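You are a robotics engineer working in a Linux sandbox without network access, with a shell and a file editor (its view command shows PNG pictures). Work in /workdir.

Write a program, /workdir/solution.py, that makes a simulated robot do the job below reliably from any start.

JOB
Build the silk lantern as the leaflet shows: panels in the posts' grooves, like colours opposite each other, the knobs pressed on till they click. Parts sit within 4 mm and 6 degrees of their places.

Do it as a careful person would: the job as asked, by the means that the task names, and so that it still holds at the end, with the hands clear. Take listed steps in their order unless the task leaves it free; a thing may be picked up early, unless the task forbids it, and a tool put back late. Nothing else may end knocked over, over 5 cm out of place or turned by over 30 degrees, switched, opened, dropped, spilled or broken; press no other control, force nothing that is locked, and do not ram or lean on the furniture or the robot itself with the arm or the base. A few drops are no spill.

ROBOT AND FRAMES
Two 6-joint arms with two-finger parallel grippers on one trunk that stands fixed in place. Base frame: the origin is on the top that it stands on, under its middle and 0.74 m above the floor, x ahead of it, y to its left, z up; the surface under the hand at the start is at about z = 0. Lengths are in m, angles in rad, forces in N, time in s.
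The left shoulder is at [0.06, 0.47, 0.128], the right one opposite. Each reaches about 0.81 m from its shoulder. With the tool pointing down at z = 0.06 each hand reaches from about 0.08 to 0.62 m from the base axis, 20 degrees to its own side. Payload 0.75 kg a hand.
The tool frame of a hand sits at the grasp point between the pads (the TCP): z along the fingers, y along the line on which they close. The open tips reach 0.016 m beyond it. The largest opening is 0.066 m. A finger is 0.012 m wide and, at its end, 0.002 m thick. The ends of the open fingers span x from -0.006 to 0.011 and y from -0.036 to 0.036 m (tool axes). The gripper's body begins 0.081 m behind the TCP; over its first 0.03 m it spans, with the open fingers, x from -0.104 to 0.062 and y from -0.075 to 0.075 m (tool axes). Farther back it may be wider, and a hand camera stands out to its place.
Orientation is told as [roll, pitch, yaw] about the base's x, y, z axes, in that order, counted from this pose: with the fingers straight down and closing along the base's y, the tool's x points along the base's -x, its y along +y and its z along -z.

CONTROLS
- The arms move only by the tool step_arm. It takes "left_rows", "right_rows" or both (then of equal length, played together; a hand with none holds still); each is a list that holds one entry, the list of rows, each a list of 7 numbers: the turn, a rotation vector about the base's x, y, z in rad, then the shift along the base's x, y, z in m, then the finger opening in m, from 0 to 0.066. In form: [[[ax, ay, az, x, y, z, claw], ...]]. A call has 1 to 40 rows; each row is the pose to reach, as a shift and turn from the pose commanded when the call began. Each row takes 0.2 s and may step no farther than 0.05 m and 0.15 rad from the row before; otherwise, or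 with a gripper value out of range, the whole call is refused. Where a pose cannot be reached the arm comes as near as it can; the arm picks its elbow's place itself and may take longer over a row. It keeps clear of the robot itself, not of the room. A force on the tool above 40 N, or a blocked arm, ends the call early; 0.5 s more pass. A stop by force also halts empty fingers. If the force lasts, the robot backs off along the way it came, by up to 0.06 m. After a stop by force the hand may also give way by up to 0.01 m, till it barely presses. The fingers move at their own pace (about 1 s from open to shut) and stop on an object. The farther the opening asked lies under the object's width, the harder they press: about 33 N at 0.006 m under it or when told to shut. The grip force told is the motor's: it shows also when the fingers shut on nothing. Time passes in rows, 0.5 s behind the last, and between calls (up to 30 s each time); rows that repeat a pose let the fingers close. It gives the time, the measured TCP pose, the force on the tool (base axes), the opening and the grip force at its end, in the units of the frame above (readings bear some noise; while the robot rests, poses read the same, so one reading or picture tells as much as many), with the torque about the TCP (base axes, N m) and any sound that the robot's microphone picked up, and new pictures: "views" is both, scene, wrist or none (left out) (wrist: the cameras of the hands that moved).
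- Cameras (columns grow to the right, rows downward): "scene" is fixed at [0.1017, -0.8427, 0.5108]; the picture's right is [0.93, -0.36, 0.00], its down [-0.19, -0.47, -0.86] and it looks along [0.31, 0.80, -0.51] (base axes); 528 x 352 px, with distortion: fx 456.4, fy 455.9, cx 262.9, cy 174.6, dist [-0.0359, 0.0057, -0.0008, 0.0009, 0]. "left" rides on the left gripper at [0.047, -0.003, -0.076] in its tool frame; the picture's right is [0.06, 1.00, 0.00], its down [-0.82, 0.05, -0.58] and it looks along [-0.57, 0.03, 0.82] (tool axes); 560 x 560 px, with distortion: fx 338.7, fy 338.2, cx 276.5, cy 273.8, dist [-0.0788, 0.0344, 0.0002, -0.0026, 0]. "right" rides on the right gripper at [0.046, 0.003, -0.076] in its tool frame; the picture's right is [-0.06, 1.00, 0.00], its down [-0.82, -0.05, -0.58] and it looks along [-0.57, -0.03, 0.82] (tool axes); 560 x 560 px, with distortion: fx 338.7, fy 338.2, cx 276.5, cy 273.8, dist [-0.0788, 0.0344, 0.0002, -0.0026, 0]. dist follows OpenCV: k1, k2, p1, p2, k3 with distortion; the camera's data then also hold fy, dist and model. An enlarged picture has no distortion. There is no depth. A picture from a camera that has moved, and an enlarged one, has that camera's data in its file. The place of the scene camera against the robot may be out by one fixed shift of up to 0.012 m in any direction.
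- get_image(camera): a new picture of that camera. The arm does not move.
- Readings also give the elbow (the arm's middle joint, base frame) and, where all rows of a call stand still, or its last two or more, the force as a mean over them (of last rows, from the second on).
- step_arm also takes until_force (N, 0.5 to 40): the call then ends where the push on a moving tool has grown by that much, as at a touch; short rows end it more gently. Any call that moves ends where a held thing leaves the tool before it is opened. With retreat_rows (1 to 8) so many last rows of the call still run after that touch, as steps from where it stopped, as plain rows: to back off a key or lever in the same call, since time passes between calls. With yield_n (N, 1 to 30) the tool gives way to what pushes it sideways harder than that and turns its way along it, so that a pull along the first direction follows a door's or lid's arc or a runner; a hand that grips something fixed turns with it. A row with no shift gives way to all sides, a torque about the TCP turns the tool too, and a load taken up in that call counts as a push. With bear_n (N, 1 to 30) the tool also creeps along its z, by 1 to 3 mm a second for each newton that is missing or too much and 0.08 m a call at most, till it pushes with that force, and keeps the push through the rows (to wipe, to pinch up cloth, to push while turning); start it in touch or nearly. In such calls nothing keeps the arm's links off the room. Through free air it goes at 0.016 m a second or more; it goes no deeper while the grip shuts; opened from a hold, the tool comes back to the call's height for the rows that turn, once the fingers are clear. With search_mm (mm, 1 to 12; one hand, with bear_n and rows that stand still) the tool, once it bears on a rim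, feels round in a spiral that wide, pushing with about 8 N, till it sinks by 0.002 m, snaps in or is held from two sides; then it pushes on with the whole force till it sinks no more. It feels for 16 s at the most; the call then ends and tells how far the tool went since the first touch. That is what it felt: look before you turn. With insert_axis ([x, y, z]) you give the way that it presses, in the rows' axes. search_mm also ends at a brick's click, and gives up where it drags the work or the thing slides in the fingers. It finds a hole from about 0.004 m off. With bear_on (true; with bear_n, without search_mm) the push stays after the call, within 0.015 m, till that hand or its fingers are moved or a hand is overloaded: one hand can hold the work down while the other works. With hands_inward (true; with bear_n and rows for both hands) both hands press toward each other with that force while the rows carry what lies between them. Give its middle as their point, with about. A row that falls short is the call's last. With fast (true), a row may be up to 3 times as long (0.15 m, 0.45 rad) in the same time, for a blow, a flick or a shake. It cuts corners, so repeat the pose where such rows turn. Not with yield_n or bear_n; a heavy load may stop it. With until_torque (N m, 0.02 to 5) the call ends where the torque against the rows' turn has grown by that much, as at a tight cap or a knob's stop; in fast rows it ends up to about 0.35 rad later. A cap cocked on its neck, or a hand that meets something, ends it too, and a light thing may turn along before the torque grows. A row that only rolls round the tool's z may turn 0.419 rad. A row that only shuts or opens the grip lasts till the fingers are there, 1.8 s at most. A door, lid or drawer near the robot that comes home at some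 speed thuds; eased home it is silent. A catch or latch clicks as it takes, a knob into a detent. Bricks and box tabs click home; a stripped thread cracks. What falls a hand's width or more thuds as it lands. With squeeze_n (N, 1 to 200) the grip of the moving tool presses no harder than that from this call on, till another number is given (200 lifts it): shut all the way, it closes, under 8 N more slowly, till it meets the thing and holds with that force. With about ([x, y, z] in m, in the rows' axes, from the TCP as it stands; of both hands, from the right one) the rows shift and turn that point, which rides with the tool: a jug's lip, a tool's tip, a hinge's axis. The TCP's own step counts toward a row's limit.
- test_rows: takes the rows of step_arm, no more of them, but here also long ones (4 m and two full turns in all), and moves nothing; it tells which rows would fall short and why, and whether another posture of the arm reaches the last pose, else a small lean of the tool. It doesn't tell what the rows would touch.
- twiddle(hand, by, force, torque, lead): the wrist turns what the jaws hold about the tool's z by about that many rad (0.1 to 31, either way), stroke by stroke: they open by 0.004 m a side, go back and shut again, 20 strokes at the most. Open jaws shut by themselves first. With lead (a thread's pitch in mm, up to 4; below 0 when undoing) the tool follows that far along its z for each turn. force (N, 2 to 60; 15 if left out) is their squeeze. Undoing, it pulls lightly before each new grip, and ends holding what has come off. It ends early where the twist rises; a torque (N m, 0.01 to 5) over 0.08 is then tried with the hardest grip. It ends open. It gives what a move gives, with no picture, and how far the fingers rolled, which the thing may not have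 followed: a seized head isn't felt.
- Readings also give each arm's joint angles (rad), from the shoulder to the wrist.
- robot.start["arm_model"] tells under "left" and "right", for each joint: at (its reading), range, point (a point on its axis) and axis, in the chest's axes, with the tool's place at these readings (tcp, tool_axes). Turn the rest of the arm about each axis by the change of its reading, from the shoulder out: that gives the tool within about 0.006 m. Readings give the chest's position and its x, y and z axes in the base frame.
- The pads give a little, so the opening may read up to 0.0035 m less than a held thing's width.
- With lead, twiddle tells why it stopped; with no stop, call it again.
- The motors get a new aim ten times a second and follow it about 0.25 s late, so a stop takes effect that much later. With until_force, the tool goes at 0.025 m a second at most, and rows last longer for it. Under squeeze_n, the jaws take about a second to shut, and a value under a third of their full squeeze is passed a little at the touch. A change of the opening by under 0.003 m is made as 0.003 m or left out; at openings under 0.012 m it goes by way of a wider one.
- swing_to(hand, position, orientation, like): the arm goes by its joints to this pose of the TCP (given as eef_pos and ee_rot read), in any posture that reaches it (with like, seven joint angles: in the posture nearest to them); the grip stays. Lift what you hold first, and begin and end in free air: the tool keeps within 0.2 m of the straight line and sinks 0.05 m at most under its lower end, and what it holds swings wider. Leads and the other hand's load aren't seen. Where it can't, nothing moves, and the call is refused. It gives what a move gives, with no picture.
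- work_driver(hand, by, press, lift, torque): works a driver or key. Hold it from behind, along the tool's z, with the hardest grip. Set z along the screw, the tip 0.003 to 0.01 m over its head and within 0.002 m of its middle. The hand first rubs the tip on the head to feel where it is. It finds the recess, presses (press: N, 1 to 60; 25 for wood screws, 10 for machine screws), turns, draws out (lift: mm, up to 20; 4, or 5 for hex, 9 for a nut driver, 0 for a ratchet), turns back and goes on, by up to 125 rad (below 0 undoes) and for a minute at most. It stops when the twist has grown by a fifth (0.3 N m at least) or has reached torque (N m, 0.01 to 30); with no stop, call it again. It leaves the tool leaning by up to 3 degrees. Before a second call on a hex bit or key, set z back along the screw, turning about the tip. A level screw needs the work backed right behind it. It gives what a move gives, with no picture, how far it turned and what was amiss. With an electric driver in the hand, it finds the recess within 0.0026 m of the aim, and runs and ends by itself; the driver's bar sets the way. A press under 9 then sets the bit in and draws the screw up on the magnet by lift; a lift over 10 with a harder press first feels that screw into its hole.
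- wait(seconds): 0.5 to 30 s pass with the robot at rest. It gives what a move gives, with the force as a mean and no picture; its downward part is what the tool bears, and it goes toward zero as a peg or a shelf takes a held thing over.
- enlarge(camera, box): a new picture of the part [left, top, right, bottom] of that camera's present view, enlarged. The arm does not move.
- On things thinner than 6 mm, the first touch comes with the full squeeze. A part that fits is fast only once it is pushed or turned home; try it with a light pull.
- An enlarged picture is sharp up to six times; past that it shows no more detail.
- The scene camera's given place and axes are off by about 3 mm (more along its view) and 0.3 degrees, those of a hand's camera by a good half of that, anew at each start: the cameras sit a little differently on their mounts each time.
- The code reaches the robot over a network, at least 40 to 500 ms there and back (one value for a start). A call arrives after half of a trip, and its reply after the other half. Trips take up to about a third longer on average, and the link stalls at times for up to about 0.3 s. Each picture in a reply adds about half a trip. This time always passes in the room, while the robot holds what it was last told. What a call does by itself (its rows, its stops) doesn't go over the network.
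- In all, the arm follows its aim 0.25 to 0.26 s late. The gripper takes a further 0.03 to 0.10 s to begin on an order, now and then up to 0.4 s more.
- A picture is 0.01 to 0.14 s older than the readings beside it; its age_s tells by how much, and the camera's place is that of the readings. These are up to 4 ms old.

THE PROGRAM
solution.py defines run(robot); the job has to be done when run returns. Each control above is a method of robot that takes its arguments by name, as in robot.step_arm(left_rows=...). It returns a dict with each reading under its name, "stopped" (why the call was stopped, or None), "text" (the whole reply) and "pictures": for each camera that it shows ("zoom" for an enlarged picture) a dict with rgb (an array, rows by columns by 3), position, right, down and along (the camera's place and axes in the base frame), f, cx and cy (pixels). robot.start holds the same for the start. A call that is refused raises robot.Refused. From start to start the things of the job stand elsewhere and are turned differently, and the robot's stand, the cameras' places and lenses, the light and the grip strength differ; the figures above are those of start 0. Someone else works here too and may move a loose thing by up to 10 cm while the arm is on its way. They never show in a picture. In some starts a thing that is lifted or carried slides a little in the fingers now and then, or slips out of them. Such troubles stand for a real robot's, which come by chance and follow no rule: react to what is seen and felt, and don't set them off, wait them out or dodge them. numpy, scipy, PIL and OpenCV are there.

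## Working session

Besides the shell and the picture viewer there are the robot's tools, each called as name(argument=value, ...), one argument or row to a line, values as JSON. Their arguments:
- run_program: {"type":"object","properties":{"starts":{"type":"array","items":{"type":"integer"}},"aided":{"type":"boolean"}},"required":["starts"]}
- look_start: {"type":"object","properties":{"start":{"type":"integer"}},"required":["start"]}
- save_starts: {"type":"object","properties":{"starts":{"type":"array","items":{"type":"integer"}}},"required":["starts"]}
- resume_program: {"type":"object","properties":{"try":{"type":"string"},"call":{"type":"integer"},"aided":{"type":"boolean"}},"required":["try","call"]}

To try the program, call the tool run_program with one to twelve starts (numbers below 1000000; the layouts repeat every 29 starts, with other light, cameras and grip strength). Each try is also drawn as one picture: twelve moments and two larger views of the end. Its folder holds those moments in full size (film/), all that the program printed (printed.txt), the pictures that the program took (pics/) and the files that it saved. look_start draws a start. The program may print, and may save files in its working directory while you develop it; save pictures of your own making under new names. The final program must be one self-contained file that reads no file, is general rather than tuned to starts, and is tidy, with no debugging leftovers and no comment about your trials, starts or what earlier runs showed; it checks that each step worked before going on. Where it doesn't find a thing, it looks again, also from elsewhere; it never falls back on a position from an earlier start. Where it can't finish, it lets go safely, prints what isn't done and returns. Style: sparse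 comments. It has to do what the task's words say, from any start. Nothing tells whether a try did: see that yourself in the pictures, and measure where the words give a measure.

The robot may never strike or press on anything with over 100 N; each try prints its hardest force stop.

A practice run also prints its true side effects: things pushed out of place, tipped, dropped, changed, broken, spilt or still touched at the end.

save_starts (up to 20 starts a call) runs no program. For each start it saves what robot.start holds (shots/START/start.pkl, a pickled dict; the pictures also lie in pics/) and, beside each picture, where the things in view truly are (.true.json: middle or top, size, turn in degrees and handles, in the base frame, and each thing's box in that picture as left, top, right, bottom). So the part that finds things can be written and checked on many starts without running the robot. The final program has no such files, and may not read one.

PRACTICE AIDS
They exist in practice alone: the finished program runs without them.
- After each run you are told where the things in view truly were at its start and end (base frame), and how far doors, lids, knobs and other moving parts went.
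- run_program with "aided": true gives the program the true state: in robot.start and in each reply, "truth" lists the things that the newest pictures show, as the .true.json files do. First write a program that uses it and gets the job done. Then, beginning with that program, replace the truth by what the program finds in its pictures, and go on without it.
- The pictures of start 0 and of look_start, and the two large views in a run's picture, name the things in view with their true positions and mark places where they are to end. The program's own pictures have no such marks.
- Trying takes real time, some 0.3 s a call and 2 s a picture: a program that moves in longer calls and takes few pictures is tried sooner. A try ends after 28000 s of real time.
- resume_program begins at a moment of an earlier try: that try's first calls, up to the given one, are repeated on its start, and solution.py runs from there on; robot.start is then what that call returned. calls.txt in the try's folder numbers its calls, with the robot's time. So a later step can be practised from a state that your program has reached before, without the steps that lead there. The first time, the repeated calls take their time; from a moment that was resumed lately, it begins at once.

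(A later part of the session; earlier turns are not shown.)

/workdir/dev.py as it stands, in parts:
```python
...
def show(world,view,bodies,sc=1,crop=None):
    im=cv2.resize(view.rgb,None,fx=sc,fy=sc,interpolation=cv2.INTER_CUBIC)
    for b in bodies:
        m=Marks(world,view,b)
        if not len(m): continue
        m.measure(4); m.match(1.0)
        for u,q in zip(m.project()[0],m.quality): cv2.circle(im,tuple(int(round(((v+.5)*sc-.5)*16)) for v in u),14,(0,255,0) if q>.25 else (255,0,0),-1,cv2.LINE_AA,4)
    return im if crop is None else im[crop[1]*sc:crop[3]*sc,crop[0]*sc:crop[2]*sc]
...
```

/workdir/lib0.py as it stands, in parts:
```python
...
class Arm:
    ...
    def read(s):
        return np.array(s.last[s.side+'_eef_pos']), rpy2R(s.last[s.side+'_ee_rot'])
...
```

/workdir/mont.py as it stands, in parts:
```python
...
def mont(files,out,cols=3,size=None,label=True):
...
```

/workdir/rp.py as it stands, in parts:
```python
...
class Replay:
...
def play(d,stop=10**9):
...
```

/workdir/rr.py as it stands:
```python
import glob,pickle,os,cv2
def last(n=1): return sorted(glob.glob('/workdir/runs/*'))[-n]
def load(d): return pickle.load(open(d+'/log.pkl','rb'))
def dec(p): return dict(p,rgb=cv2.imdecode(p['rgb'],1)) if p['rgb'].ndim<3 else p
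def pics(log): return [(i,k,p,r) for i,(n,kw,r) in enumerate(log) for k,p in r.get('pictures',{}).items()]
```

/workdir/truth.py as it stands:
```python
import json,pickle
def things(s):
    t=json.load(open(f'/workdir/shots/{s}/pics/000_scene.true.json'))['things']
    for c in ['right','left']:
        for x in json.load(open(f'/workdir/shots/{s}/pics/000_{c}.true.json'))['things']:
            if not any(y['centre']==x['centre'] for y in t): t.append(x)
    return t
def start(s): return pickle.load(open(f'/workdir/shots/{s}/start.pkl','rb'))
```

```bash
cd /workdir && cat src/p4_scene.py src/p5_grasps.py
```

```text
# ---------------------------------------------------------------- what is where

QUARTER = np.arange(0, 90, 5) * DEG
HALF = np.arange(0, 180, 4) * DEG
ON_TABLE = spread((0.01, 0.01, 3), (4, 4, 0.05))
IN_STAND = {'post': spread((0.3, 0.3, 1), (0.6, 0.6, 0.2)), 'panel': spread((1.8, 0.2, 0.3), (0.7, 2.5, 0.2))}
IN_HOLDER = [pose(c * 0.03 / PITCH + Z * STAND_FLOOR) for c in CORNERS]
COUNTS = {'base': 1, 'candle': 1, 'posts': 1, 'panel': 4, 'frame': 1, 'knob': 4}


def leaflet_shape():
    s = Shape()
    s.solid([(x, y, z) for y in (-215, 215) for x, z in ((-3, 0), (125, 270), (200, 270), (200, 0))], WAX)
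    return s.done()


def leaflet_pattern():
    """Bare table before its foot and beside it, paper behind."""
    x, y = np.meshgrid(*[np.arange(-100, 101) * CELL / MM] * 2)
    before = (x > -25) & (x < -3) & (np.abs(y) < 205)
    behind = (x > 2) & (x < 16) & (np.abs(y) < 205)
    beside = (x > 2) & (x < 16) & (np.abs(np.abs(y) - 232) < 12)
    kernel = (behind / behind.sum() - 0.8 * before / before.sum() - 0.2 * beside / beside.sum()).astype(np.float32)
    return [(WAX, 0.0, kernel), (TABLE, 0.0, -kernel)]


def groove_turn(world, views, T):
    """The quarter turn that lays the grooves of a post at T where its faces show dark middles, and whether that is sure."""
    votes, counts = np.zeros(4), np.full(4, 15)
    for view, k in itertools.product(views, range(4)):
        F = inv(view.pose()) @ T @ pose(R=rot_z(k * np.pi / 2))
        eye = inv(F)[:3, 3] - X * 0.01
        if eye[0] < max(0.02, 0.4 * abs(eye[1])):
            continue
        points = apply(F, np.array([(10, y, z) for z in range(30, 135, 5) for y in (-6.6, 0, 6.6)]) * MM)
        pixels = view.pixels(points)
        depth = cast(world.bodies(), view.pose(), points / points[:, 2:], 0.3 * MM)[0]
        good = ((depth > points[:, 2] - 2 * MM) & view.inside(pixels)).reshape(-1, 3).all(1)
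        light = pick_up(view.tones, pixels[None])[0, :, 0].reshape(-1, 3)[good]
        votes[k] += (np.clip(np.minimum(light[:, 0], light[:, 2]) - light[:, 1], -0.1, 0.4) - 0.1).sum()
        counts[k] += good.sum()
    fits = np.array([np.roll([1, 1, -1, -1], k) @ (votes / counts) for k in range(4)])
    return pose(R=rot_z(fits.argmax() * np.pi / 2)), np.diff(np.sort(fits))[-1] > 0.15


class Scene:
    """Finds the parts and keeps track of them."""

    def __init__(self, robot):
        self.robot, self.world = robot, World()
        self.right, self.left = Arm(robot, self.world, 'right'), Arm(robot, self.world, 'left')
        self.shapes = {'base': base_shape(), 'candle': candle_shape(), 'post': post_shape(), 'frame': frame_shape(),
                       'knob': knob_shape(), **{colour: panel_shape(colour) for colour in (PINK, TEAL, SILK)}}
        self.shapes['posts'] = compound([(post_shape(()), T) for T in IN_HOLDER])
        self.parts, self.views, self.base = [], [], None
        for name, low, high in (('unseen', (100, -650, 0), (800, 800, 172)), ('back', (560, -650, 0), (900, 800, 265)),
                                ('other work', (150, 290, 0), (800, 800, 60)), ('other stand', (450, 270, 0), (800, 800, 170)),
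                                ('other leaflet', (560, 250, 0), (800, 800, 270)), ('pole', (-150, -45, 0), (42, 45, 600))):
            self.world.keep_out[name] = plain_shape(low, high, BLACK), pose()
        for arm in (self.right, self.left):
            self.world.keep_out[arm.side] = plain_shape((-90, -75, -128), (75, 75, 30), BLACK), pose(arm.chain.shoulder)

    def all(self, name):
        return [part for part in self.parts if part.name == name]

    def add(self, name, T, sigma=ON_TABLE, kind=None, parent=None):
        self.parts.append(Node(self.world, name, parent, T, sigma, self.shapes[kind or name]))
        return self.parts[-1]

    def refit(self, views, parts):
        """Fits parts to earlier views, one after the other."""
        for view in views:
            tool, now = view.camera.parent, view.camera.parent.q
            self.world.joints_moved(tool, view.q)
            fit(self.world, [view], parts)
            self.world.joints_moved(tool, now)

    def take_in(self, view):
        """Uses one more view of the survey; the base is the first thing to be looked for."""
        self.views.append(view)
        if self.base is None:
            score, T = Plan([view]).search(pattern([(self.shapes['base'], pose())], [0.027]), QUARTER, 1)[0]
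            if score < 0.75:
                return
            self.base = self.add('base', T, spread((0.01, 0.01, 4), (25, 25, 0.05)))
            self.refit(self.views[::-1], [self.base])
        else:
            fit(self.world, [view], self.parts)

    def find_parts(self, panels):
        """Looks through the views so far for what is still missing."""
        plan, shapes, keep_out = Plan(self.views), self.shapes, self.world.keep_out
        score, T = plan.search(leaflet_pattern(), np.arange(-24, 25, 3) * DEG, 1)[0]
        if score > 0.5:
            keep_out['back'] = leaflet_shape(), T
            plan.bar(*keep_out['back'])
        for name, heights, yaws, least in (('frame', [0.009], QUARTER, 0.6), ('candle', [0.025, 0.043, 0.054], [0], 0.42),
                                           ('knob', [0.018], [0], 0.5), ('posts', [0.09, 0.135, 0.156], QUARTER, 0.42)):
            for score, T in plan.search(pattern([(shapes[name], pose())], heights), yaws, 6, 0.02):
                if score > least and len(self.all(name)) < COUNTS[name] and self.vacant(T, 0.02):
                    self.add(name, T)
        if panels and not self.all('panel'):
            self.find_panels(plan)
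        self.parts.sort(key=lambda part: -part.shape.radius)
        self.refit(self.views, self.parts)

    def vacant(self, T, room):
        return all(norm((part.pose() - T)[:2, 3]) > room for part in self.parts)

    def find_panels(self, plan):
        parts = [(self.shapes[SILK], pose(Z * STAND_FLOOR))]
        cuts = pattern(parts, [0.07, 0.1, 0.118], WOOD) + pattern(parts, [0.1], SILK)
        first = plan.search(cuts, HALF, 1)[0][1]
        row = [(score, T) for score, T in plan.search(cuts, yaw_of(first) + np.arange(-2, 3, 2) * DEG, 12, 0.028)
               if score > 0.25 and abs((inv(first) @ T)[0, 3]) < 0.015 and norm((T - first)[:2, 3]) < 0.16][:4]
        offsets = np.sort([(inv(first) @ T)[:3, 3] for _, T in row], axis=0)
        if len(row) < 4 or np.abs(np.diff(offsets[:, 1]) - 0.046).max() > 0.014:
            return
        T = first @ pose((np.median(offsets[:, 0]), offsets[:, 1].mean(), 0))
        rack = Node(self.world, 'rack', None, T, ON_TABLE, plain_shape((-58, -90, 0), (58, 90, 28), PINE))
        panels = [self.add('panel', pose((0, y, STAND_FLOOR)), IN_STAND['panel'], SILK, rack)
                  for y in offsets[:, 1] - offsets[:, 1].mean()]
        self.refit(self.views, panels)
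        for panel, colour in zip(sorted(panels, key=self.pinkness), (TEAL, TEAL, PINK, PINK)):
            panel.shape = self.shapes[colour]

    def pinkness(self, panel):
        sums = {}
        for colour in (PINK, TEAL):
            panel.shape = self.shapes[colour]
            sums[colour] = np.array([colour_match(self.world, view, panel) for view in self.views])
        return np.average(sums[PINK][:, 0] - sums[TEAL][:, 0], weights=sums[PINK][:, 1] + 1)

    def track(self, views, part, doubts, about=None, others=(), good=1.55):
        """Fits a part with ever wider doubt until it fits well. Gives how well (up to 2), or None if it is out of sight."""
        world, results = self.world, []
        saved = world.snapshot()
        for sigma in doubts:
            world.restore(saved)
            world.doubt(part, sigma, about)
            share, marks = fit(world, views, [*others, part])[part]
            colours, areas = np.array([colour_match(world, view, part) for view in views]).T
            seen = marks > 5 and areas.sum() > 60
            results.append((seen * (share + colours @ areas / (areas.sum() + 1)) - 0.04 * len(results), seen, world.snapshot()))
            say('   track', part.name, share, marks, colours, areas)
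            if results[-1][0] > good or not results[0][1]:
                break
        score, seen, state = max(results, key=lambda result: result[0])
        world.restore(state if score > 1.0 else saved)
        return score if seen else None

    def peek(self, arm, target, distance, way=-Z, within=45 * DEG, ignore=()):
        """Takes the camera to where it sees the target, and gives its view; None if there is no such place."""
        q = arm.viewpoint(np.array(target), distance, way, within, ignore=ignore)
        if q is None:
            return None
        arm.travel(q)
        return arm.look()

    def park(self, arm):
        arm.travel(arm.chain.solve(pose(arm.chain.shoulder + (0.24, 0, 0.17), TOOL_DOWN)))

    def survey(self):
        right, left = self.right, self.left
        for arm in (left, right):
            arm.resume()
            arm.rise(max(0.005, 0.26 - arm.pose()[2, 3]))
        self.park(left)
        for jitter in (0, 0.05, 0.08):
            for arm, targets in ((right, ((0.3, -0.22), (0.2, -0.2), (0.24, -0.45), (0.42, -0.48), (0.58, -0.44), (0.5, -0.22),
                                          (0.42, -0.02), (0.22, 0.0))), (left, ((0.27, -0.02), (0.33, -0.12), (0.3, 0.12), (0.45, 0.08)))):
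                for number, target in enumerate(targets):
                    view = self.peek(arm, np.r_[target + RNG.normal(size=2) * jitter, 0.03], 0.4)
                    if view:
                        if number < 2 and not jitter:
                            fit(self.world, [view], arm.fingers)
                        self.take_in(view)
                self.park(arm)
                self.find_parts(panels=arm is left)
            missing = [name for name, count in COUNTS.items() if len(self.all(name)) < count]
            if not missing:
                break
        else:
            raise Trouble('not found: ' + ', '.join(missing))
        del self.world.keep_out['unseen']
        self.study_posts()

    def study_posts(self):
        """Looks at the posts from near, to learn which way their grooves face."""
        right, holder, views = self.right, self.all('posts')[0], []
        ways = [holder.T[:3, :3] @ unit(c) for c in CORNERS]
        for way in sorted(ways, key=lambda way: way @ (right.chain.shoulder - holder.T[:3, 3])):
            view = self.peek(right, holder.T[:3, 3] + Z * 0.1, 0.24, unit(way * 0.6 - Z), 20 * DEG, [holder])
            if view:
                self.track([view], holder, [ON_TABLE * 0.5, ON_TABLE * 2], others=[self.base])
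                views.append(view)
            turns, sure = zip(*(groove_turn(self.world, views + self.views, holder.T @ T) for T in IN_HOLDER))
            if all(sure) and len(views) > 1:
                break
        self.parts.remove(holder)
        holder.shape = plain_shape((-50, -50, 0), (50, 50, 28), PINE)
        for T, turn in zip(IN_HOLDER, turns):
            self.add('post', T @ turn, IN_STAND['post'], parent=holder)


# ---------------------------------------------------------------- grips and seats

class Kind:
    """How one kind of part is held and seated. Lengths are given in mm."""

    def __init__(self, width, open_by, squeeze, lift, entry, within, probe, feet, turns, sights):
        self.probe, self.sights = probe * MM, [np.array(points) * MM for points in sights]
        self.width, self.open, self.squeeze, self.lift = width * MM, min(WIDE, (width + open_by) * MM), squeeze, lift * MM
        self.entry, self.within, self.feet, self.turns = entry, within * MM, np.array(feet) * MM, turns


POST_TOP = SOCKET_FLOOR + POST_WOOD
PIN_TOP = SOCKET_FLOOR + POST_TIP
KINDS = {
    'candle': Kind(38, 24, 20, 35, BASE_TOP, 0.5, 6, [(0, 0, 0)], 24, [square(22, 0)]),
    'post': Kind(20, 16, 30, 36, BASE_TOP, 0.45, 5.5, square(10, 0), 1, [square(16, 0)]),
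    'panel': Kind(5, 22, 30, 40, POST_TOP, 0.4, 5.5, [(-48, 0, 0), (48, 0, 0)], 2, [square(16, 0, (-54, 0)), square(16, 0, (54, 0))]),
    'frame': Kind(28, 24, 200, 35, PIN_TOP, 0.7, 10, square(54, 0), 4, []),
    'knob': Kind(22, 20, 30, 30, PIN_TOP, 0.6, 6, [(0, 0, 0)], 24, [square(16, 0)]),
}


def grasp(point, yaw, lean, overlap):
    """The tool's pose in a part, with the fingertips overlap beyond the point. Lengths in mm.

    At yaw 0 the camera is on the part's -x side; a lean above 0 tips the hand away from that side.
    """
    R = rot_z(yaw) @ rot_y(lean * DEG) @ TOOL_DOWN
    return pose((rot_z(yaw) @ point - R @ (2.5, 0, 16 - overlap)) * MM, R)


def grasps(name):
    """The ways to hold a part for seating it, each with a cost."""
    turns = {'post': 4}.get(name, KINDS[name].turns)
    for k, lean in itertools.product(range(turns), (0, -8, 8, -15, 15, -23, 23, -32, 32, -42, 42, -52, 52)):
        yaw, cost = 2 * np.pi * k / turns, (lean / 20) ** 2
        if name == 'candle':
            yield grasp((0, 0, 37), yaw, lean, 9), 0.5 * cost
        elif name == 'post':
            yield grasp((0, 0, 123), yaw, lean, 12), cost
        elif name == 'knob':
            yield grasp((0, 0, 18), yaw, lean, 7), 0.5 * cost
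        elif name == 'panel':
            for x, extra in ((-27, 0), (-12, 0.6), (5, 1.5)):
                yield grasp((x, 0, 109.5), yaw, lean, 11), cost + extra + 1.5 * (not -8 <= lean <= 15)
        else:
            for side, (x, extra) in itertools.product((-54, 54), ((-22, 0), (-5, 0.5))):
                yield grasp((x, side, 7), yaw, lean, 4.5), cost + extra


def side_grasps():
    """The ways to hold a panel by a side bar, which leave its top to the other hand."""
    for yaw, lean, z in itertools.product((0, np.pi), (10, 22, 35, 45, 55, 65, 78), (55, 75, 100)):
        for sign in (-1, 1):
            if (lean < 30) == (z > 90):
                yield grasp((43.5 * sign, 0, z), yaw, lean * sign, 14), 0.1 * (z < 70)


class Seat:
    """A place in the lantern. It follows the posts that it hangs on."""

    def __init__(self, base, name, T, posts=()):
        self.base, self.name, self.T, self.posts = base, name, T, posts
        self.part = self.opposite = None

    def supports(self):
        return [seat.part for seat in self.posts]

    def pose(self, depth=0.0):
        """The posts give way to a part that is well inside."""
        T = self.base.pose() @ self.T
        if not self.posts or depth > 0.02:
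            return T
        height = KINDS[self.name].entry - SOCKET_FLOOR
        tops = apply(inv(T), [apply(seat.part.pose(), Z * height) for seat in self.posts])[:, :2]
        meant = apply(inv(self.T), [seat.T[:3, 3] for seat in self.posts])[:, :2]
        twist = np.sum(meant[:, 0] * tops[:, 1] - meant[:, 1] * tops[:, 0]) / (np.sum(meant ** 2) + 1e-6)
        return T @ pose(np.r_[tops.mean(0), 0], rot_z(twist))

    def depth(self):
        return KINDS[self.name].entry - self.T[2, 3]


def lantern_seats(base):
    turns = [rot_z(k * np.pi / 2) for k in range(4)]
    posts = [Seat(base, 'post', pose(c + Z * SOCKET_FLOOR, R)) for c, R in zip(CORNERS, turns)]
    panels = [Seat(base, 'panel', pose(R @ (0, -PITCH, BASE_TOP), R), (posts[k], posts[k - 3])) for k, R in enumerate(turns)]
    for k, seat in enumerate(panels):
        seat.opposite = panels[k - 2]
    knobs = [Seat(base, 'knob', pose(c + Z * (POST_TOP + FRAME_H)), (post,)) for c, post in zip(CORNERS, posts)]
    return [Seat(base, 'candle', pose(Z * CANDLE_FLOOR)), *posts, *panels, Seat(base, 'frame', pose(Z * POST_TOP), posts), *knobs]


class Reach:
    """Judges upright strokes of a hand, remembering what it has worked out."""

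    def __init__(self, arm):
        self.arm, self.strains, self.frees = arm, {}, {}

    def strain(self, T, height):
        key = (T.round(3) + 0.0).tobytes(), height
        if key not in self.strains:
            low = self.arm.strain(T)
            self.strains[key] = max(low, self.arm.strain(shifted(T, Z * height))) if low < np.inf else low
        return self.strains[key]

    def free(self, T, height, opening, part, need=3 * MM):
        key = (T.round(3) + 0.0).tobytes(), height
        if key not in self.frees:
            qs = self.arm.line(T, shifted(T, Z * height))
            self.frees[key] = qs is not None and self.arm.clearance(qs, [part], opening, floor=-3 * MM).min() > need
        return self.frees[key]


def placings(reach, G, seats):
    """For a grasp: (strain, seat, turn of the part in it, the tool's pose there), for each way that is in reach."""
    for seat, T in seats:
        turns = KINDS[seat.name].turns
        for k in range(turns):
            turn = pose(R=rot_z(2 * np.pi * k / turns))
            tool = T @ turn @ G
            strain = reach.strain(tool, seat.depth() + HOVER)
            if strain < np.inf:
                yield strain, seat, turn, tool


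HOVER = 0.018


def plans(arm, part, seats, T=None, limit=np.inf):
    """Each (grasp, seat, turn) that takes a part from T to a seat, best first; without T, from anywhere."""
    kind, reach, options, given = KINDS[part.name], Reach(arm), [], set()
    seats = [(seat, seat.pose()) for seat in seats]
    for G, cost in grasps(part.name):
        if T is not None:
            cost += reach.strain(T @ G, kind.lift)
        if cost < limit:
            options += [(cost + strain, G, *rest) for strain, *rest in placings(reach, G, seats)]
    for cost, G, seat, turn, tool in sorted(options, key=lambda option: option[0]):
        if cost < limit and id(G) not in given and (T is None or reach.free(T @ G, kind.lift, kind.open, part)) \
                and reach.free(tool, seat.depth() + HOVER, kind.width + 10 * MM, part, 1.5 * MM):
            given.add(id(G))
            yield G, seat, turn


def meeting(giver, taker, part, options):
    """Where one hand can hold a panel out to the other: (the giver's grasp, its joint angles there, the taker's plan)."""
    kind, mine, yours = KINDS['panel'], Reach(giver), Reach(taker)
    places = [pose((x, y, z), rot_z(yaw * DEG)) for x, y, z, yaw in
              itertools.product((0.2, 0.27, 0.34), (-0.09, -0.04, 0.02, 0.08), (0.06, 0.11, 0.16), range(0, 360, 20))]
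    sides = [(side, cost + mine.strain(part.pose() @ side, kind.lift)) for side, cost in side_grasps()]
    sides = [(side, cost) for side, cost in sides if cost < np.inf and mine.free(part.pose() @ side, kind.lift, kind.open, part)]
    for G, seat, turn in options:
        stroke = np.array([shifted(G, Z * z) for z in (0, 0.03, 0.06)])
        apart = [(side, cost) for side, cost in sides if
                 min(gaps(shape, stroke @ T, giver.hand(side, kind.open)).min() for shape, T in taker.hand(pose(), kind.open)) > 0.022]
        pairs = [(cost + yours.strain(H @ G, 0.045) + mine.strain(H @ side, 0.0), side, H)
                 for side, cost in apart for H in places if yours.strain(H @ G, 0.045) < np.inf]
        for cost, side, H in sorted(pairs, key=lambda pair: pair[0]):
            if cost > 4 or not yours.free(H @ G, 0.06, kind.open, part, 0.016):
                continue
            q = giver.tool.joints_for(H @ side, 0.03)
            if q is not None and giver.clearance([q], load=(part, inv(side)), floor=0.03)[0] > 0.03:
                with giver.imagine(q, kind.width):
                    if Reach(taker).free(H @ G, 0.06, kind.open, part, 0.014):
                        return side, q, (G, seat, turn)
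    return None
```

```bash
cd /workdir && cat mk.sh devlog.py ed.py st.sh ov.py rp.py; ls runs | tail -20
```

```text
cd /workdir && cat src/p*.py devlog.py > solution.py && python -c "import solution"


import pickle as _pk, traceback as _tb, time as _time
_out=[]; _st={}
def _f(x):
    if isinstance(x,(float,np.floating)): return '%.2f'%x
    if isinstance(x,(list,tuple,np.ndarray)): return '['+' '.join(_f(y) for y in x)+']'
    return str(x)
def say(*a):
    r=_st.get('r'); _out.append('%d t%.0f '%(len(r.log)-1,r.clock)+' '.join(_f(x) for x in a)) if r else print(*map(_f,a))
class Log:
    def __init__(s,robot): s.r=robot; s.log=[('start',{},robot.start)]; s.start=robot.start; s.Refused=robot.Refused; s.clock=0
    def __getattr__(s,n):
        f=getattr(s.r,n)
        def g(**kw):
            try: r=f(**kw)
            except s.Refused as e: say('REFUSED',n,str(e)[:200]); s.log.append((n,kw,{'refused':str(e)})); raise
            s.clock=r.get('clock',s.clock); k=dict(r); k['pictures']={c:dict(p,rgb=cv2.imencode('.png',np.ascontiguousarray(p['rgb']))[1]) for c,p in r.get('pictures',{}).items()}
            s.log.append((n,kw,k))
            if r.get('stopped') or r.get('heard') or 'out of reach' in r.get('text',''): say('!!',n,r.get('stopped'),r.get('heard'),'OUT OF REACH' if 'out of reach' in r['text'] else '')
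            return r
        return g
    def save(s): _pk.dump(s.log,open('log.pkl','wb'))
_run=run
def run(robot):
    r=_st['r']=Log(robot); t0=_time.process_time()
    try: _run(r)
    except Exception: say(_tb.format_exc()); print(_tb.format_exc()[-600:])
    say('cpu',_time.process_time()-t0); r.save(); open('say.txt','w').write('\n'.join(_out)+'\n')
def sub(path, old, new, count=1):
    p='/workdir/src/'+path if not path.startswith('/') else path
    import glob
    p=glob.glob(p+'*')[0]
    s=open(p).read()
    assert s.count(old)>=1, ('missing',path,old[:60])
    assert count!=1 or s.count(old)==1, ('many',path,old[:60])
    open(p,'w').write(s.replace(old,new))
# usage: st.sh dir from-pattern [n]
sed -n "/$2/,\$p" $1/say.txt | grep -v -E 'zoom|sight|track' | cut -d' ' -f1,3- | sed 's/\.\([0-9]\)[0-9]/.\1/g' | cut -c1-130 | head -${3:-70}
# usage: ov.py run size cols idx...   (overlay after the last fit on these calls; raw with r prefix)
exec(open('rp.py').read().replace("exec(open('dev.py').read())","exec(open('dev.py').read()); exec(open(sys.argv[1]+'/solution.py').read().split('import pickle as _pk')[0])"))
d=sys.argv[1]; size,cols=int(sys.argv[2]),int(sys.argv[3]); want=sys.argv[4:]; idx=[int(w.lstrip('r')) for w in want]
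ims={}; R=[]
_fit=fit
def fit(world,views,bodies):
    r=_fit(world,views,bodies); i=R[0].i
    if i in idx: ims[i]=show(world,views[0],bodies)
    return r
_i=Replay.__init__
def ii(s,*a): _i(s,*a); R.append(s)
Replay.__init__=ii
L=load(d)
if any(w[0]!='r' for w in want): play(d,max(i for i,w in zip(idx,want) if w[0]!='r'))
out=[]
for w,i in zip(want,idx):
    im=(dec(list(L[i][2]['pictures'].values())[0])['rgb'] if w[0]=='r' or i not in ims else ims[i]).copy()
    cv2.putText(im,w,(5,20),0,.7,(255,255,0),2); out.append(im)
mont(out,'v/a.png',cols,size)
exec(open('dev.py').read())
import traceback
class End(Exception): pass
class Replay:
    class Refused(Exception): pass
    def __init__(s,d,stop=10**9):
        s.L=load(d); s.i=0; s.stop=stop; s.start=s.L[0][2]
    def __getattr__(s,n):
        def g(**kw):
            if n=='test_rows': raise End('test_rows')
            s.i+=1
            if s.i>=len(s.L) or s.i>s.stop: raise End('end of log %d'%s.i)
            m,k,r=s.L[s.i]
            if m!=n: raise End('mismatch at %d: %s vs %s'%(s.i,n,m))
            if 'refused' in r: raise s.Refused(r['refused'])
            return dict(r,pictures={c:dec(p) for c,p in r.get('pictures',{}).items()})
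        return g
def play(d,stop=10**9):
    global RNG
    RNG=np.random.default_rng(0)
    r=Replay(d,stop); b=Builder(r)
    try: b.build()
    except End as e: print(e)
    except Trouble as e: print('Trouble',e, r.i); b.tb=e.__traceback__
    return b
009_start10
009_start13
009_start16
009_start18
009_start2
009_start21
009_start4
009_start5
009_start6
009_start8
010_start13
010_start2
011_start13
011_start2
012_start2
013_start2
014_start2
015_start2
016_start2
017_start2
```

```bash
cd /workdir && grep -n "plan panel" runs/017_start2/say.txt; sed -n '/plan panel/,$p' runs/017_start2/say.txt | sed 's/\.\([0-9]\)[0-9]/.\1/g' | cut -c1-230 | head -90; cat dev.py | head -60
```

```text
103:191 t316 plan panel [0.00 0.00 -1.00]
133:254 t395 plan panel [0.00 0.00 -1.00]
191 t316 plan panel [0.0 0.0 -1.0]
193 t321    track panel 0.9 109 [0.9] [2245.0]
195 t323    track panel 0.9 133 [0.9] [3430.0]
198 t329 grip panel 3.5 0.0 [0.1 -0.1 1.7]
201 t338 sight 1 [[base 0.9 106] [candle 0.9 49] [post 0.6 42] [post 1.0 7] [post 0.9 116] [post 0.8 96] [panel 0.8 81]] in hand [0.1 0.8 0.3] [-0.9 -0.1 0.0]
205 t345 sight 4 [[base 0.8 190] [candle 1.0 115] [post 0.8 226] [post 0.9 209] [post 0.8 340] [post 0.9 235] [panel 0.8 501]] in hand [0.3 0.2 0.6] [0.6 0.2 -3.1]
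208 t345   zoom [[base 1.0 296] [candle 1.0 12] [post 0.9 611] [post 0.9 370] [panel 0.7 697]] [0.1 0.1 0.3] [0.6 0.3 -3.1]
211 t349 sight 1 [[base 0.8 192] [candle 0.9 118] [post 0.8 227] [post 0.9 193] [post 0.9 337] [post 0.8 245] [panel 0.8 505]] in hand [0.3 0.3 0.5] [0.5 0.3 -2.6]
214 t349   zoom [[base 0.9 277] [candle 1.0 7] [post 0.9 615] [post 0.9 360] [panel 0.7 716]] [0.2 0.1 0.3] [0.5 0.3 -2.8]
219 t359 settled panel 0 0.5 [[0.7 -0.1 1.4] [0.7 0.0 1.7]] [[-0.0 -0.2] [-0.0 -0.7]]
222 t361 sight 1 [[base 0.9 201] [candle 0.9 117] [post 0.9 224] [post 0.9 188] [post 0.8 337] [post 0.9 254] [panel 0.8 498]] in hand [0.4 0.4 0.5] [0.6 0.4 -2.8]
225 t361   zoom [[base 1.0 259] [post 0.9 598] [post 0.9 346] [panel 0.6 724]] [0.2 0.0 0.4] [0.6 0.4 -3.0]
225 t361   stage 5.5 5.2 4.9 [[1.1 -0.8 -4.9] [1.1 0.0 -4.9]] [[0.0 -0.2] [0.0 -1.1]]
228 t364 sight 1 [[base 0.9 198] [candle 0.9 121] [post 0.8 228] [post 0.9 185] [post 0.8 341] [post 0.8 261] [panel 0.8 448]] in hand [0.4 0.3 0.5] [0.6 0.4 -2.8]
231 t364   zoom [[base 1.0 249] [post 0.9 597] [post 0.9 329] [panel 0.6 772]] [0.2 0.1 0.4] [0.6 0.4 -2.9]
231 t364   stage 13.0 14.5 14.7 [[0.3 -1.1 -14.7] [0.3 0.4 -14.7]] [[0.1 -0.2] [0.1 -1.8]]
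234 t368 sight 1 [[base 0.9 208] [candle 0.9 125] [post 0.8 222] [post 0.9 167] [post 0.8 327] [post 0.9 273] [panel 0.7 436]] in hand [0.4 0.3 0.5] [0.7 0.4 -3.2]
237 t368   zoom [[base 1.0 250] [post 0.9 605] [post 0.9 284] [panel 0.6 849]] [0.2 0.1 0.4] [0.6 0.4 -2.9]
237 t368   stage 25.0 26.0 25.9 [[0.5 -2.7 -25.9] [0.4 -0.4 -25.9]] [[0.0 -0.1] [0.1 -1.4]]
240 t371 sight 1 [[base 0.9 221] [candle 0.9 126] [post 0.8 222] [post 0.9 153] [post 0.8 312] [post 0.8 269] [panel 0.7 401]] in hand [0.5 0.4 0.5] [0.5 0.4 -3.3]
240 t371   stage 45.0 45.7 45.7 [[0.5 -2.9 -46.1] [0.5 -0.1 -45.7]] [[-0.1 -0.1] [0.1 -1.3]]
243 t374 sight 1 [[base 0.9 214] [candle 0.9 135] [post 0.8 222] [post 0.9 138] [post 0.8 292] [post 0.8 236] [panel 0.7 365]] in hand [0.5 0.4 0.6] [0.7 0.4 -3.8]
243 t374   stage 70.0 70.5 70.3 [[0.6 -3.1 -70.6] [0.6 -0.6 -70.3]] [[-0.0 -0.1] [0.2 -1.3]]
246 t377 sight 1 [[base 0.8 207] [candle 0.9 140] [post 0.9 233] [post 0.9 129] [post 0.8 261] [post 0.9 217] [panel 0.7 329]] in hand [0.5 0.5 0.7] [0.9 0.4 -3.8]
246 t377   stage 95.0 95.7 95.7 [[0.9 -3.6 -96.2] [0.9 0.2 -95.7]] [[-0.0 -0.1] [0.1 -1.9]]
249 t380 sight 4 [[base 0.9 220] [candle 0.9 147] [post 0.9 248] [post 0.8 165] [post 0.8 243] [post 0.9 208] [panel 0.5 226]] in hand [0.2 0.9 0.6] [8.5 0.3 -4.3]
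249 t380   stage 117.0 116.0 115.2 [[8.3 -4.8 -115.7] [8.2 -0.6 -115.2]] [[-0.1 -0.1] [0.5 -2.0]]
249 t380 lowered panel 1.7  None
253 t391    track panel 0.4 102 [0.9] [1900.0]
253 t391 seated panel [-0.4 0.0 -3.2] [1.5 0.9 -0.5]
254 t395 plan panel [0.0 0.0 -1.0]
254 t395 pass [0.2 -0.0 0.1] [-0.9 0.0 -0.4] [0.0 0.0 0.0] [0.0 0.0 -1.0] [-0.0 0.0 0.1]
257 t405    track panel 0.8 120 [0.8] [2710.0]
259 t408    track panel 0.7 147 [0.9] [4694.0]
262 t413 grip panel 3.5 0.4 [-3.1 -0.2 -0.0]
267 t437    track panel 0.8 123 [0.9] [1774.0]
269 t439    track panel 0.6 163 [0.8] [3132.0]
269 t439    track panel 0.7 161 [0.8] [3208.0]
272 t445 grip panel 3.5 0.4 [0.4 1.0 2.1]
277 t458 sight 1 [[base 0.9 113] [candle 0.9 47] [post 0.5 42] [post 0.3 68] [post 0.9 111] [post 0.9 12] [panel 0.3 123] [panel 0.9 83]] in hand [0.4 0.1 -0.4] [0.5 -0.2 -1.4]
281 t466 sight 1 [[base 0.8 259] [candle 0.9 68] [post 0.7 127] [post 0.5 140] [post 0.9 119] [post 0.9 98] [panel 0.4 200] [panel 0.7 157]] in hand [0.4 0.7 -1.0] [0.9 0.1 -3.9]
284 t466   zoom [[base 0.9 294] [candle 1.0 18] [post 0.9 658] [post 0.9 146] [panel 0.5 301] [panel 0.5 455]] [0.5 0.7 -0.8] [1.2 0.2 -5.0]
287 t470 sight 1 [[base 0.8 269] [candle 0.9 71] [post 0.7 124] [post 0.4 150] [post 0.9 123] [post 0.9 97] [panel 0.3 209] [panel 0.7 167]] in hand [0.4 1.1 -1.0] [0.7 0.2 -2.6]
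290 t470   zoom [[base 0.9 329] [candle 1.0 18] [post 0.4 627] [post 0.9 144] [panel 0.4 276] [panel 0.5 529]] [0.3 1.3 -0.8] [0.6 0.1 -2.3]
292 t476 settled panel 0 0.3 [[-0.0 0.4 1.6] [-0.0 0.2 1.6]] [[0.1 -0.2] [-0.1 1.0]]
295 t477 sight 1 [[base 0.8 272] [candle 0.9 72] [post 0.4 116] [post 0.4 150] [post 0.9 121] [post 0.9 93] [panel 0.3 217] [panel 0.8 164]] in hand [0.3 2.0 -0.8] [1.0 0.2 -3.6]
298 t477   zoom [[base 0.8 293] [candle 1.0 10] [post 0.0 635] [post 0.9 150] [panel 0.2 300] [panel 0.5 502]] [0.0 3.1 0.0] [1.1 0.0 -3.8]
298 t477   stage 5.5 5.6 3.2 [[-4.3 0.8 -3.2] [-4.3 0.0 -6.3]] [[0.0 -0.1] [0.1 0.7]]
301 t482 sight 1 [[base 0.8 298] [candle 0.9 74] [post 0.7 130] [post 0.4 160] [post 0.9 146] [post 0.9 103] [panel 0.3 226] [panel 0.7 173]] in hand [0.1 3.6 -0.1] [1.6 0.0 -6.0]
304 t482   zoom [[base 0.9 262] [candle 1.0 23] [post 0.9 690] [post 0.9 162] [panel 0.4 316] [panel 0.6 508]] [0.0 3.6 0.3] [1.8 0.0 -6.9]
304 t482   stage 13.0 3.7 0.8 [[-0.0 -1.0 -1.8] [-0.0 -0.7 -0.8]] [[-0.1 -0.0] [-0.0 0.2]]
308 t486 sight 1 [[base 0.8 284] [candle 0.9 76] [post 0.7 128] [post 0.5 151] [post 0.9 140] [post 0.9 98] [panel 0.3 225] [panel 0.7 179]] in hand [0.0 5.6 0.3] [2.0 0.1 -7.4]
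311 t486   zoom [[base 0.9 349] [candle 1.0 13] [post 0.9 665] [post 0.9 173] [panel 0.4 313] [panel 0.6 544]] [0.1 4.1 0.4] [2.2 0.1 -7.8]
318 t502 settled panel 1 0.4 [[-0.0 0.0 1.9] [-0.0 0.2 1.7]] [[-0.0 0.1] [0.4 0.0]]
321 t504 sight 4 [[base 0.8 309] [candle 0.9 75] [post 0.7 146] [post 0.5 150] [post 0.9 142] [post 0.9 89] [panel 0.3 226] [panel 0.4 139]] in hand [0.3 -8.9 -0.3] [-8.8 -0.0 -3.6]
324 t504   zoom [[base 0.9 212] [candle 0.9 75] [post 0.9 472] [post 0.9 170] [panel 0.1 88] [panel 0.3 575]] [0.6 -9.0 0.0] [-8.7 0.1 -3.7]
324 t504   stage 5.5 5.5 -10.2 [[38.0 -0.6 -11.4] [35.5 0.4 10.2]] [[-0.1 0.4] [0.8 0.0]]
328 t510 sight 4 [[base 0.7 228] [candle 0.9 65] [post 0.5 151] [post 0.5 141] [post 0.7 13] [post 0.9 90] [panel 0.2 159] [panel 0.3 94]] in hand [0.9 -32.3 -0.3] [-21.5 0.1 -11.1]
330 t510   zoom [[base 0.8 71] [candle 0.9 48] [post 0.7 495] [post 0.1 169] [panel 0.1 69] [panel 0.1 395]] [0.9 -33.2 -0.8] [-21.2 0.2 -11.3]
336 t530 settled panel 2 0.5 [[-0.3 0.3 1.1] [-0.3 0.2 1.2]] [[-0.1 0.5] [1.2 0.0]]
339 t532 sight 4 [[base 0.7 154] [candle 1.0 16] [post 0.9 60] [post 0.6 119] [post 0.3 3] [post 0.9 91] [panel 0.3 82] [panel 0.5 90]] in hand [1.5 -25.7 -1.3] [-38.1 1.1 -4.3]
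341 t532   zoom [[base 0.8 36] [post 0.8 342] [post 0.9 142] [panel 0.1 114] [panel 0.2 419]] [1.6 -25.8 -1.0] [-38.3 1.1 -4.1]
341 t532   stage 5.5 4.6 16.7 [[-2.1 2.3 -16.7] [-2.8 2.3 -28.4]] [[-0.2 0.6] [2.0 -0.0]]
344 t538 sight 4 [[base 0.8 165] [candle 1.0 16] [post 0.8 78] [post 0.6 110] [post 0.7 4] [post 0.9 92] [panel 0.3 83] [panel 0.3 92]] in hand [2.4 -2.4 -2.6] [-41.9 1.7 19.6]
347 t538   zoom [[base 0.8 40] [post 0.8 423] [post 0.9 146] [panel 0.1 124] [panel 0.2 445]] [2.2 -2.7 -1.7] [-40.9 1.0 22.2]
347 t538   stage 13.0 12.9 19.2 [[-52.2 -4.6 -19.2] [-59.8 -3.9 -56.6]] [[-0.3 0.7] [2.3 0.1]]
350 t544 sight 4 [[base 0.7 254] [candle 0.9 42] [post 0.5 65] [post 0.5 139] [post 1.0 4] [post 0.9 98] [panel 0.4 217] [panel 0.4 107]] in hand [1.1 -0.4 -3.8] [-43.2 3.5 60.3]
353 t544   zoom [[base 0.7 301] [post 0.3 356] [post 0.6 232] [panel 0.3 346] [panel 0.2 574]] [0.0 -0.3 -3.6] [-43.1 3.7 60.6]
353 t544   stage 25.0 25.4 61.2 [[-3.6 8.6 -61.2] [-3.8 12.3 -66.0]] [[-0.2 0.5] [2.8 0.0]]
356 t548 sight 4 [[base 0.7 262] [candle 1.0 45] [post 0.7 140] [post 0.5 135] [post 0.8 6] [post 0.9 81] [panel 0.4 188] [panel 0.4 106]] in hand [0.9 -15.7 -3.9] [-61.8 3.6 50.3]
356 t548   stage 45.0 45.2 11.6 [[52.7 -5.5 -37.0] [49.3 -4.9 -11.6]] [[-0.3 0.3] [2.5 -0.0]]
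360 t555 sight 4 [[base 0.8 212] [candle 1.0 15] [post 0.8 63] [post 0.6 107] [post 1.0 5] [post 0.9 89] [panel 0.3 128] [panel 0.3 76]] in hand [-0.1 -8.6 -6.1] [-53.9 6.2 73.1]
363 t555   zoom [[base 0.5 229] [post 0.6 408] [post 0.9 152] [panel 0.2 299] [panel 0.2 387]] [0.9 -7.6 -6.7] [-53.6 5.7 75.3]
368 t570 settled panel 3 0.2 [[-0.5 -0.5 1.3] [-0.5 -0.3 1.5]] [[-0.2 0.3] [1.3 0.1]]
371 t572 sight 4 [[base 0.7 229] [candle 1.0 17] [post 0.7 134] [post 0.5 109] [post 1.0 4] [post 0.9 85] [panel 0.3 135] [panel 0.2 103]] in hand [1.5 -18.9 -6.7] [-84.9 5.3 98.2]
374 t572   zoom [[base 0.7 140] [candle 0.9 39] [post 0.6 640] [post 0.9 152] [panel 0.4 191] [panel 0.1 384]] [1.2 -18.6 -7.0] [-84.5 5.8 98.8]
374 t572   stage 5.5 5.7 17.0 [[47.9 -7.3 -35.1] [46.1 -6.5 -17.0]] [[-0.1 0.3] [0.8 -0.1]]
377 t580 sight 4 [[base 0.8 203] [candle 1.0 15] [post 0.9 58] [post 0.5 103] [post 1.0 5] [post 0.9 89] [panel 0.4 120] [panel 0.4 95]] in hand [1.6 -6.4 -8.7] [-64.5 6.3 144.6]
380 t580   zoom [[base 0.5 256] [post 0.7 419] [post 0.9 152] [panel 0.2 390] [panel 0.2 525]] [1.6 -5.8 -8.2] [-62.2 5.9 146.5]
380 t580   stage 13.0 16.8 53.6 [[-50.9 0.9 -53.6] [-52.4 2.6 -70.2]] [[-0.3 0.5] [0.5 0.1]]
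383 t584 sight 4 [[base 0.7 229] [candle 0.9 42] [post 0.7 107] [post 0.5 101] [post 1.0 5] [post 0.9 84] [panel 0.3 135] [panel 0.2 135]] in hand [1.6 -10.9 -7.9] [-83.8 6.2 168.9]
386 t584   zoom [[base 0.6 271] [candle 0.9 144] [post 0.7 611] [post 0.9 133] [panel 0.4 273] [panel 0.2 485]] [2.5 -11.2 -7.6] [-81.8 3.5 168.7]
386 t584   stage 25.0 29.6 45.8 [[29.1 -5.4 -54.8] [28.7 -5.5 -45.8]] [[-0.3 0.3] [0.5 0.1]]
389 t588 sight 4 [[base 0.7 226] [candle 0.8 37] [post 0.8 134] [post 0.4 47] [post 1.0 4] [post 0.9 93] [panel 0.2 97] [panel 0.2 153]] in hand [3.7 -30.4 -7.0] [-136.5 3.7 144.3]
389 t588   stage 45.0 47.3 -3.8 [[120.5 -22.2 -35.1] [112.2 -21.8 3.8]] [[-0.3 0.3] [0.2 -0.1]]
392 t590 sight 4 [[base 0.8 228] [candle 0.8 41] [post 0.8 137] [post 0.3 46] [post 1.0 3] [post 0.9 93] [panel 0.3 97] [panel 0.2 106]] in hand [3.2 -29.3 -6.9] [-136.3 4.5 144.9]
394 t590   zoom [[base 0.7 57] [candle 0.9 24] [post 0.9 523] [post 0.9 152] [panel 0.0 118] [panel 0.0 155]] [2.9 -29.1 -7.0] [-135.4 5.7 145.6]
395 t595 !! step_arm None None OUT OF REACH
396 t596 !! step_arm None None OUT OF REACH
397 t598 !! step_arm None None OUT OF REACH
import sys,glob,pickle
for _f in sorted(glob.glob('/workdir/src/p*.py')): exec(compile(open(_f).read(),_f,'exec'))
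from rr import *; from mont import mont
from truth import things,start as start_of
def show(world,view,bodies,sc=1,crop=None):
    im=cv2.resize(view.rgb,None,fx=sc,fy=sc,interpolation=cv2.INTER_CUBIC)
    for b in bodies:
        m=Marks(world,view,b)
        if not len(m): continue
        m.measure(4); m.match(1.0)
        for u,q in zip(m.project()[0],m.quality): cv2.circle(im,tuple(int(round(((v+.5)*sc-.5)*16)) for v in u),14,(0,255,0) if q>.25 else (255,0,0),-1,cv2.LINE_AA,4)
    return im if crop is None else im[crop[1]*sc:crop[3]*sc,crop[0]*sc:crop[2]*sc]
np.set_printoptions(suppress=True,linewidth=200)
def say(*a): pass
```

```bash
cd /workdir && export OMP_NUM_THREADS=1 && python ov.py runs/017_start2 480 3 r248 r249 r252 r294 r295 r320 2>&1 | tail -3; sed -n '246,253p;292,300p' runs/017_start2/calls.txt | cut -c1-100
```

```text
    im=(dec(list(L[i][2]['pictures'].values())[0])['rgb'] if w[0]=='r' or i not in ims else ims[i]).copy()
            ~~~~~~~~~~~~~~~~~~~~~~~~~~~~~~~~~~^^^
IndexError: list index out of range
246 377.7 s get_image
247 380.1 s step_arm
248 380.2 s get_image
249 380.4 s get_image
250 386.7 s step_arm
251 388.7 s step_arm
252 390.9 s step_arm
253 391.0 s get_image
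292 475.6 s step_arm
293 477.3 s step_arm
294 477.4 s get_image
295 477.6 s get_image
296 478.3 s enlarge
297 478.6 s enlarge
298 478.8 s enlarge
299 481.6 s step_arm
300 481.7 s get_image
```

View /workdir/v/a.png

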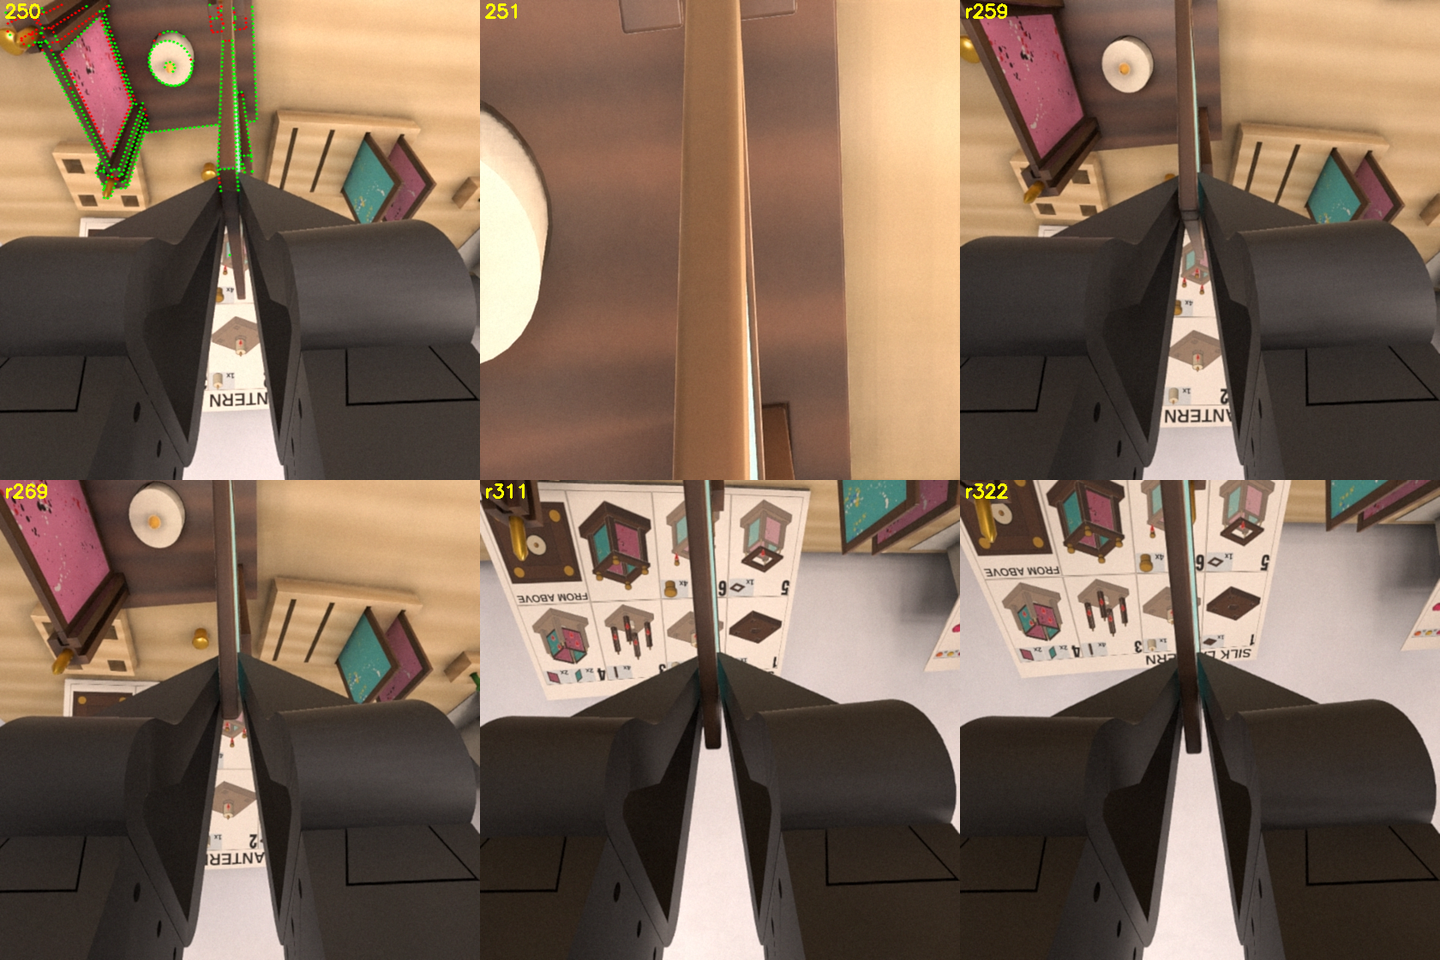

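```bash
cd /workdir && export OMP_NUM_THREADS=1 && cat > ov.py <<'E'
# usage: ov.py run size cols idx...   idx or idx:k (k-th view of the last fit at that call); r prefix raw picture
exec(open('rp.py').read().replace("exec(open('dev.py').read())","exec(open('dev.py').read()); exec(open(sys.argv[1]+'/solution.py').read().split('import pickle as _pk')[0])"))
d=sys.argv[1]; size,cols=int(sys.argv[2]),int(sys.argv[3]); want=sys.argv[4:]; idx=[int(w.lstrip('r').split(':')[0]) for w in want]
ims={}; R=[]
_fit=fit
def fit(world,views,bodies):
    r=_fit(world,views,bodies); i=R[0].i
    if i in idx and views: ims[i]=[show(world,v,bodies) for v in views]
    return r
_i=Replay.__init__
def ii(s,*a): _i(s,*a); R.append(s)
Replay.__init__=ii
L=load(d)
if any(w[0]!='r' for w in want): play(d,max(i for i,w in zip(idx,want) if w[0]!='r'))
out=[]
for w,i in zip(want,idx):
    try: im=(dec(list(L[i][2]['pictures'].values())[0])['rgb'] if w[0]=='r' or i not in ims else ims[i][int((w+':0').split(':')[1])]).copy()
    except Exception as e: im=np.zeros((560,560,3),np.uint8); print('no',w)
    cv2.putText(im,w,(5,20),0,.7,(255,255,0),2); out.append(im)
mont(out,'v/a.png',cols,size)
E
time python ov.py runs/017_start2 500 3 249:0 249:1 253 295:0 295:1 321:1 2>&1 | tail -3
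```

```text
end of log 322
real	0m52.622s
user	0m51.405s
sys	0m1.547s
```

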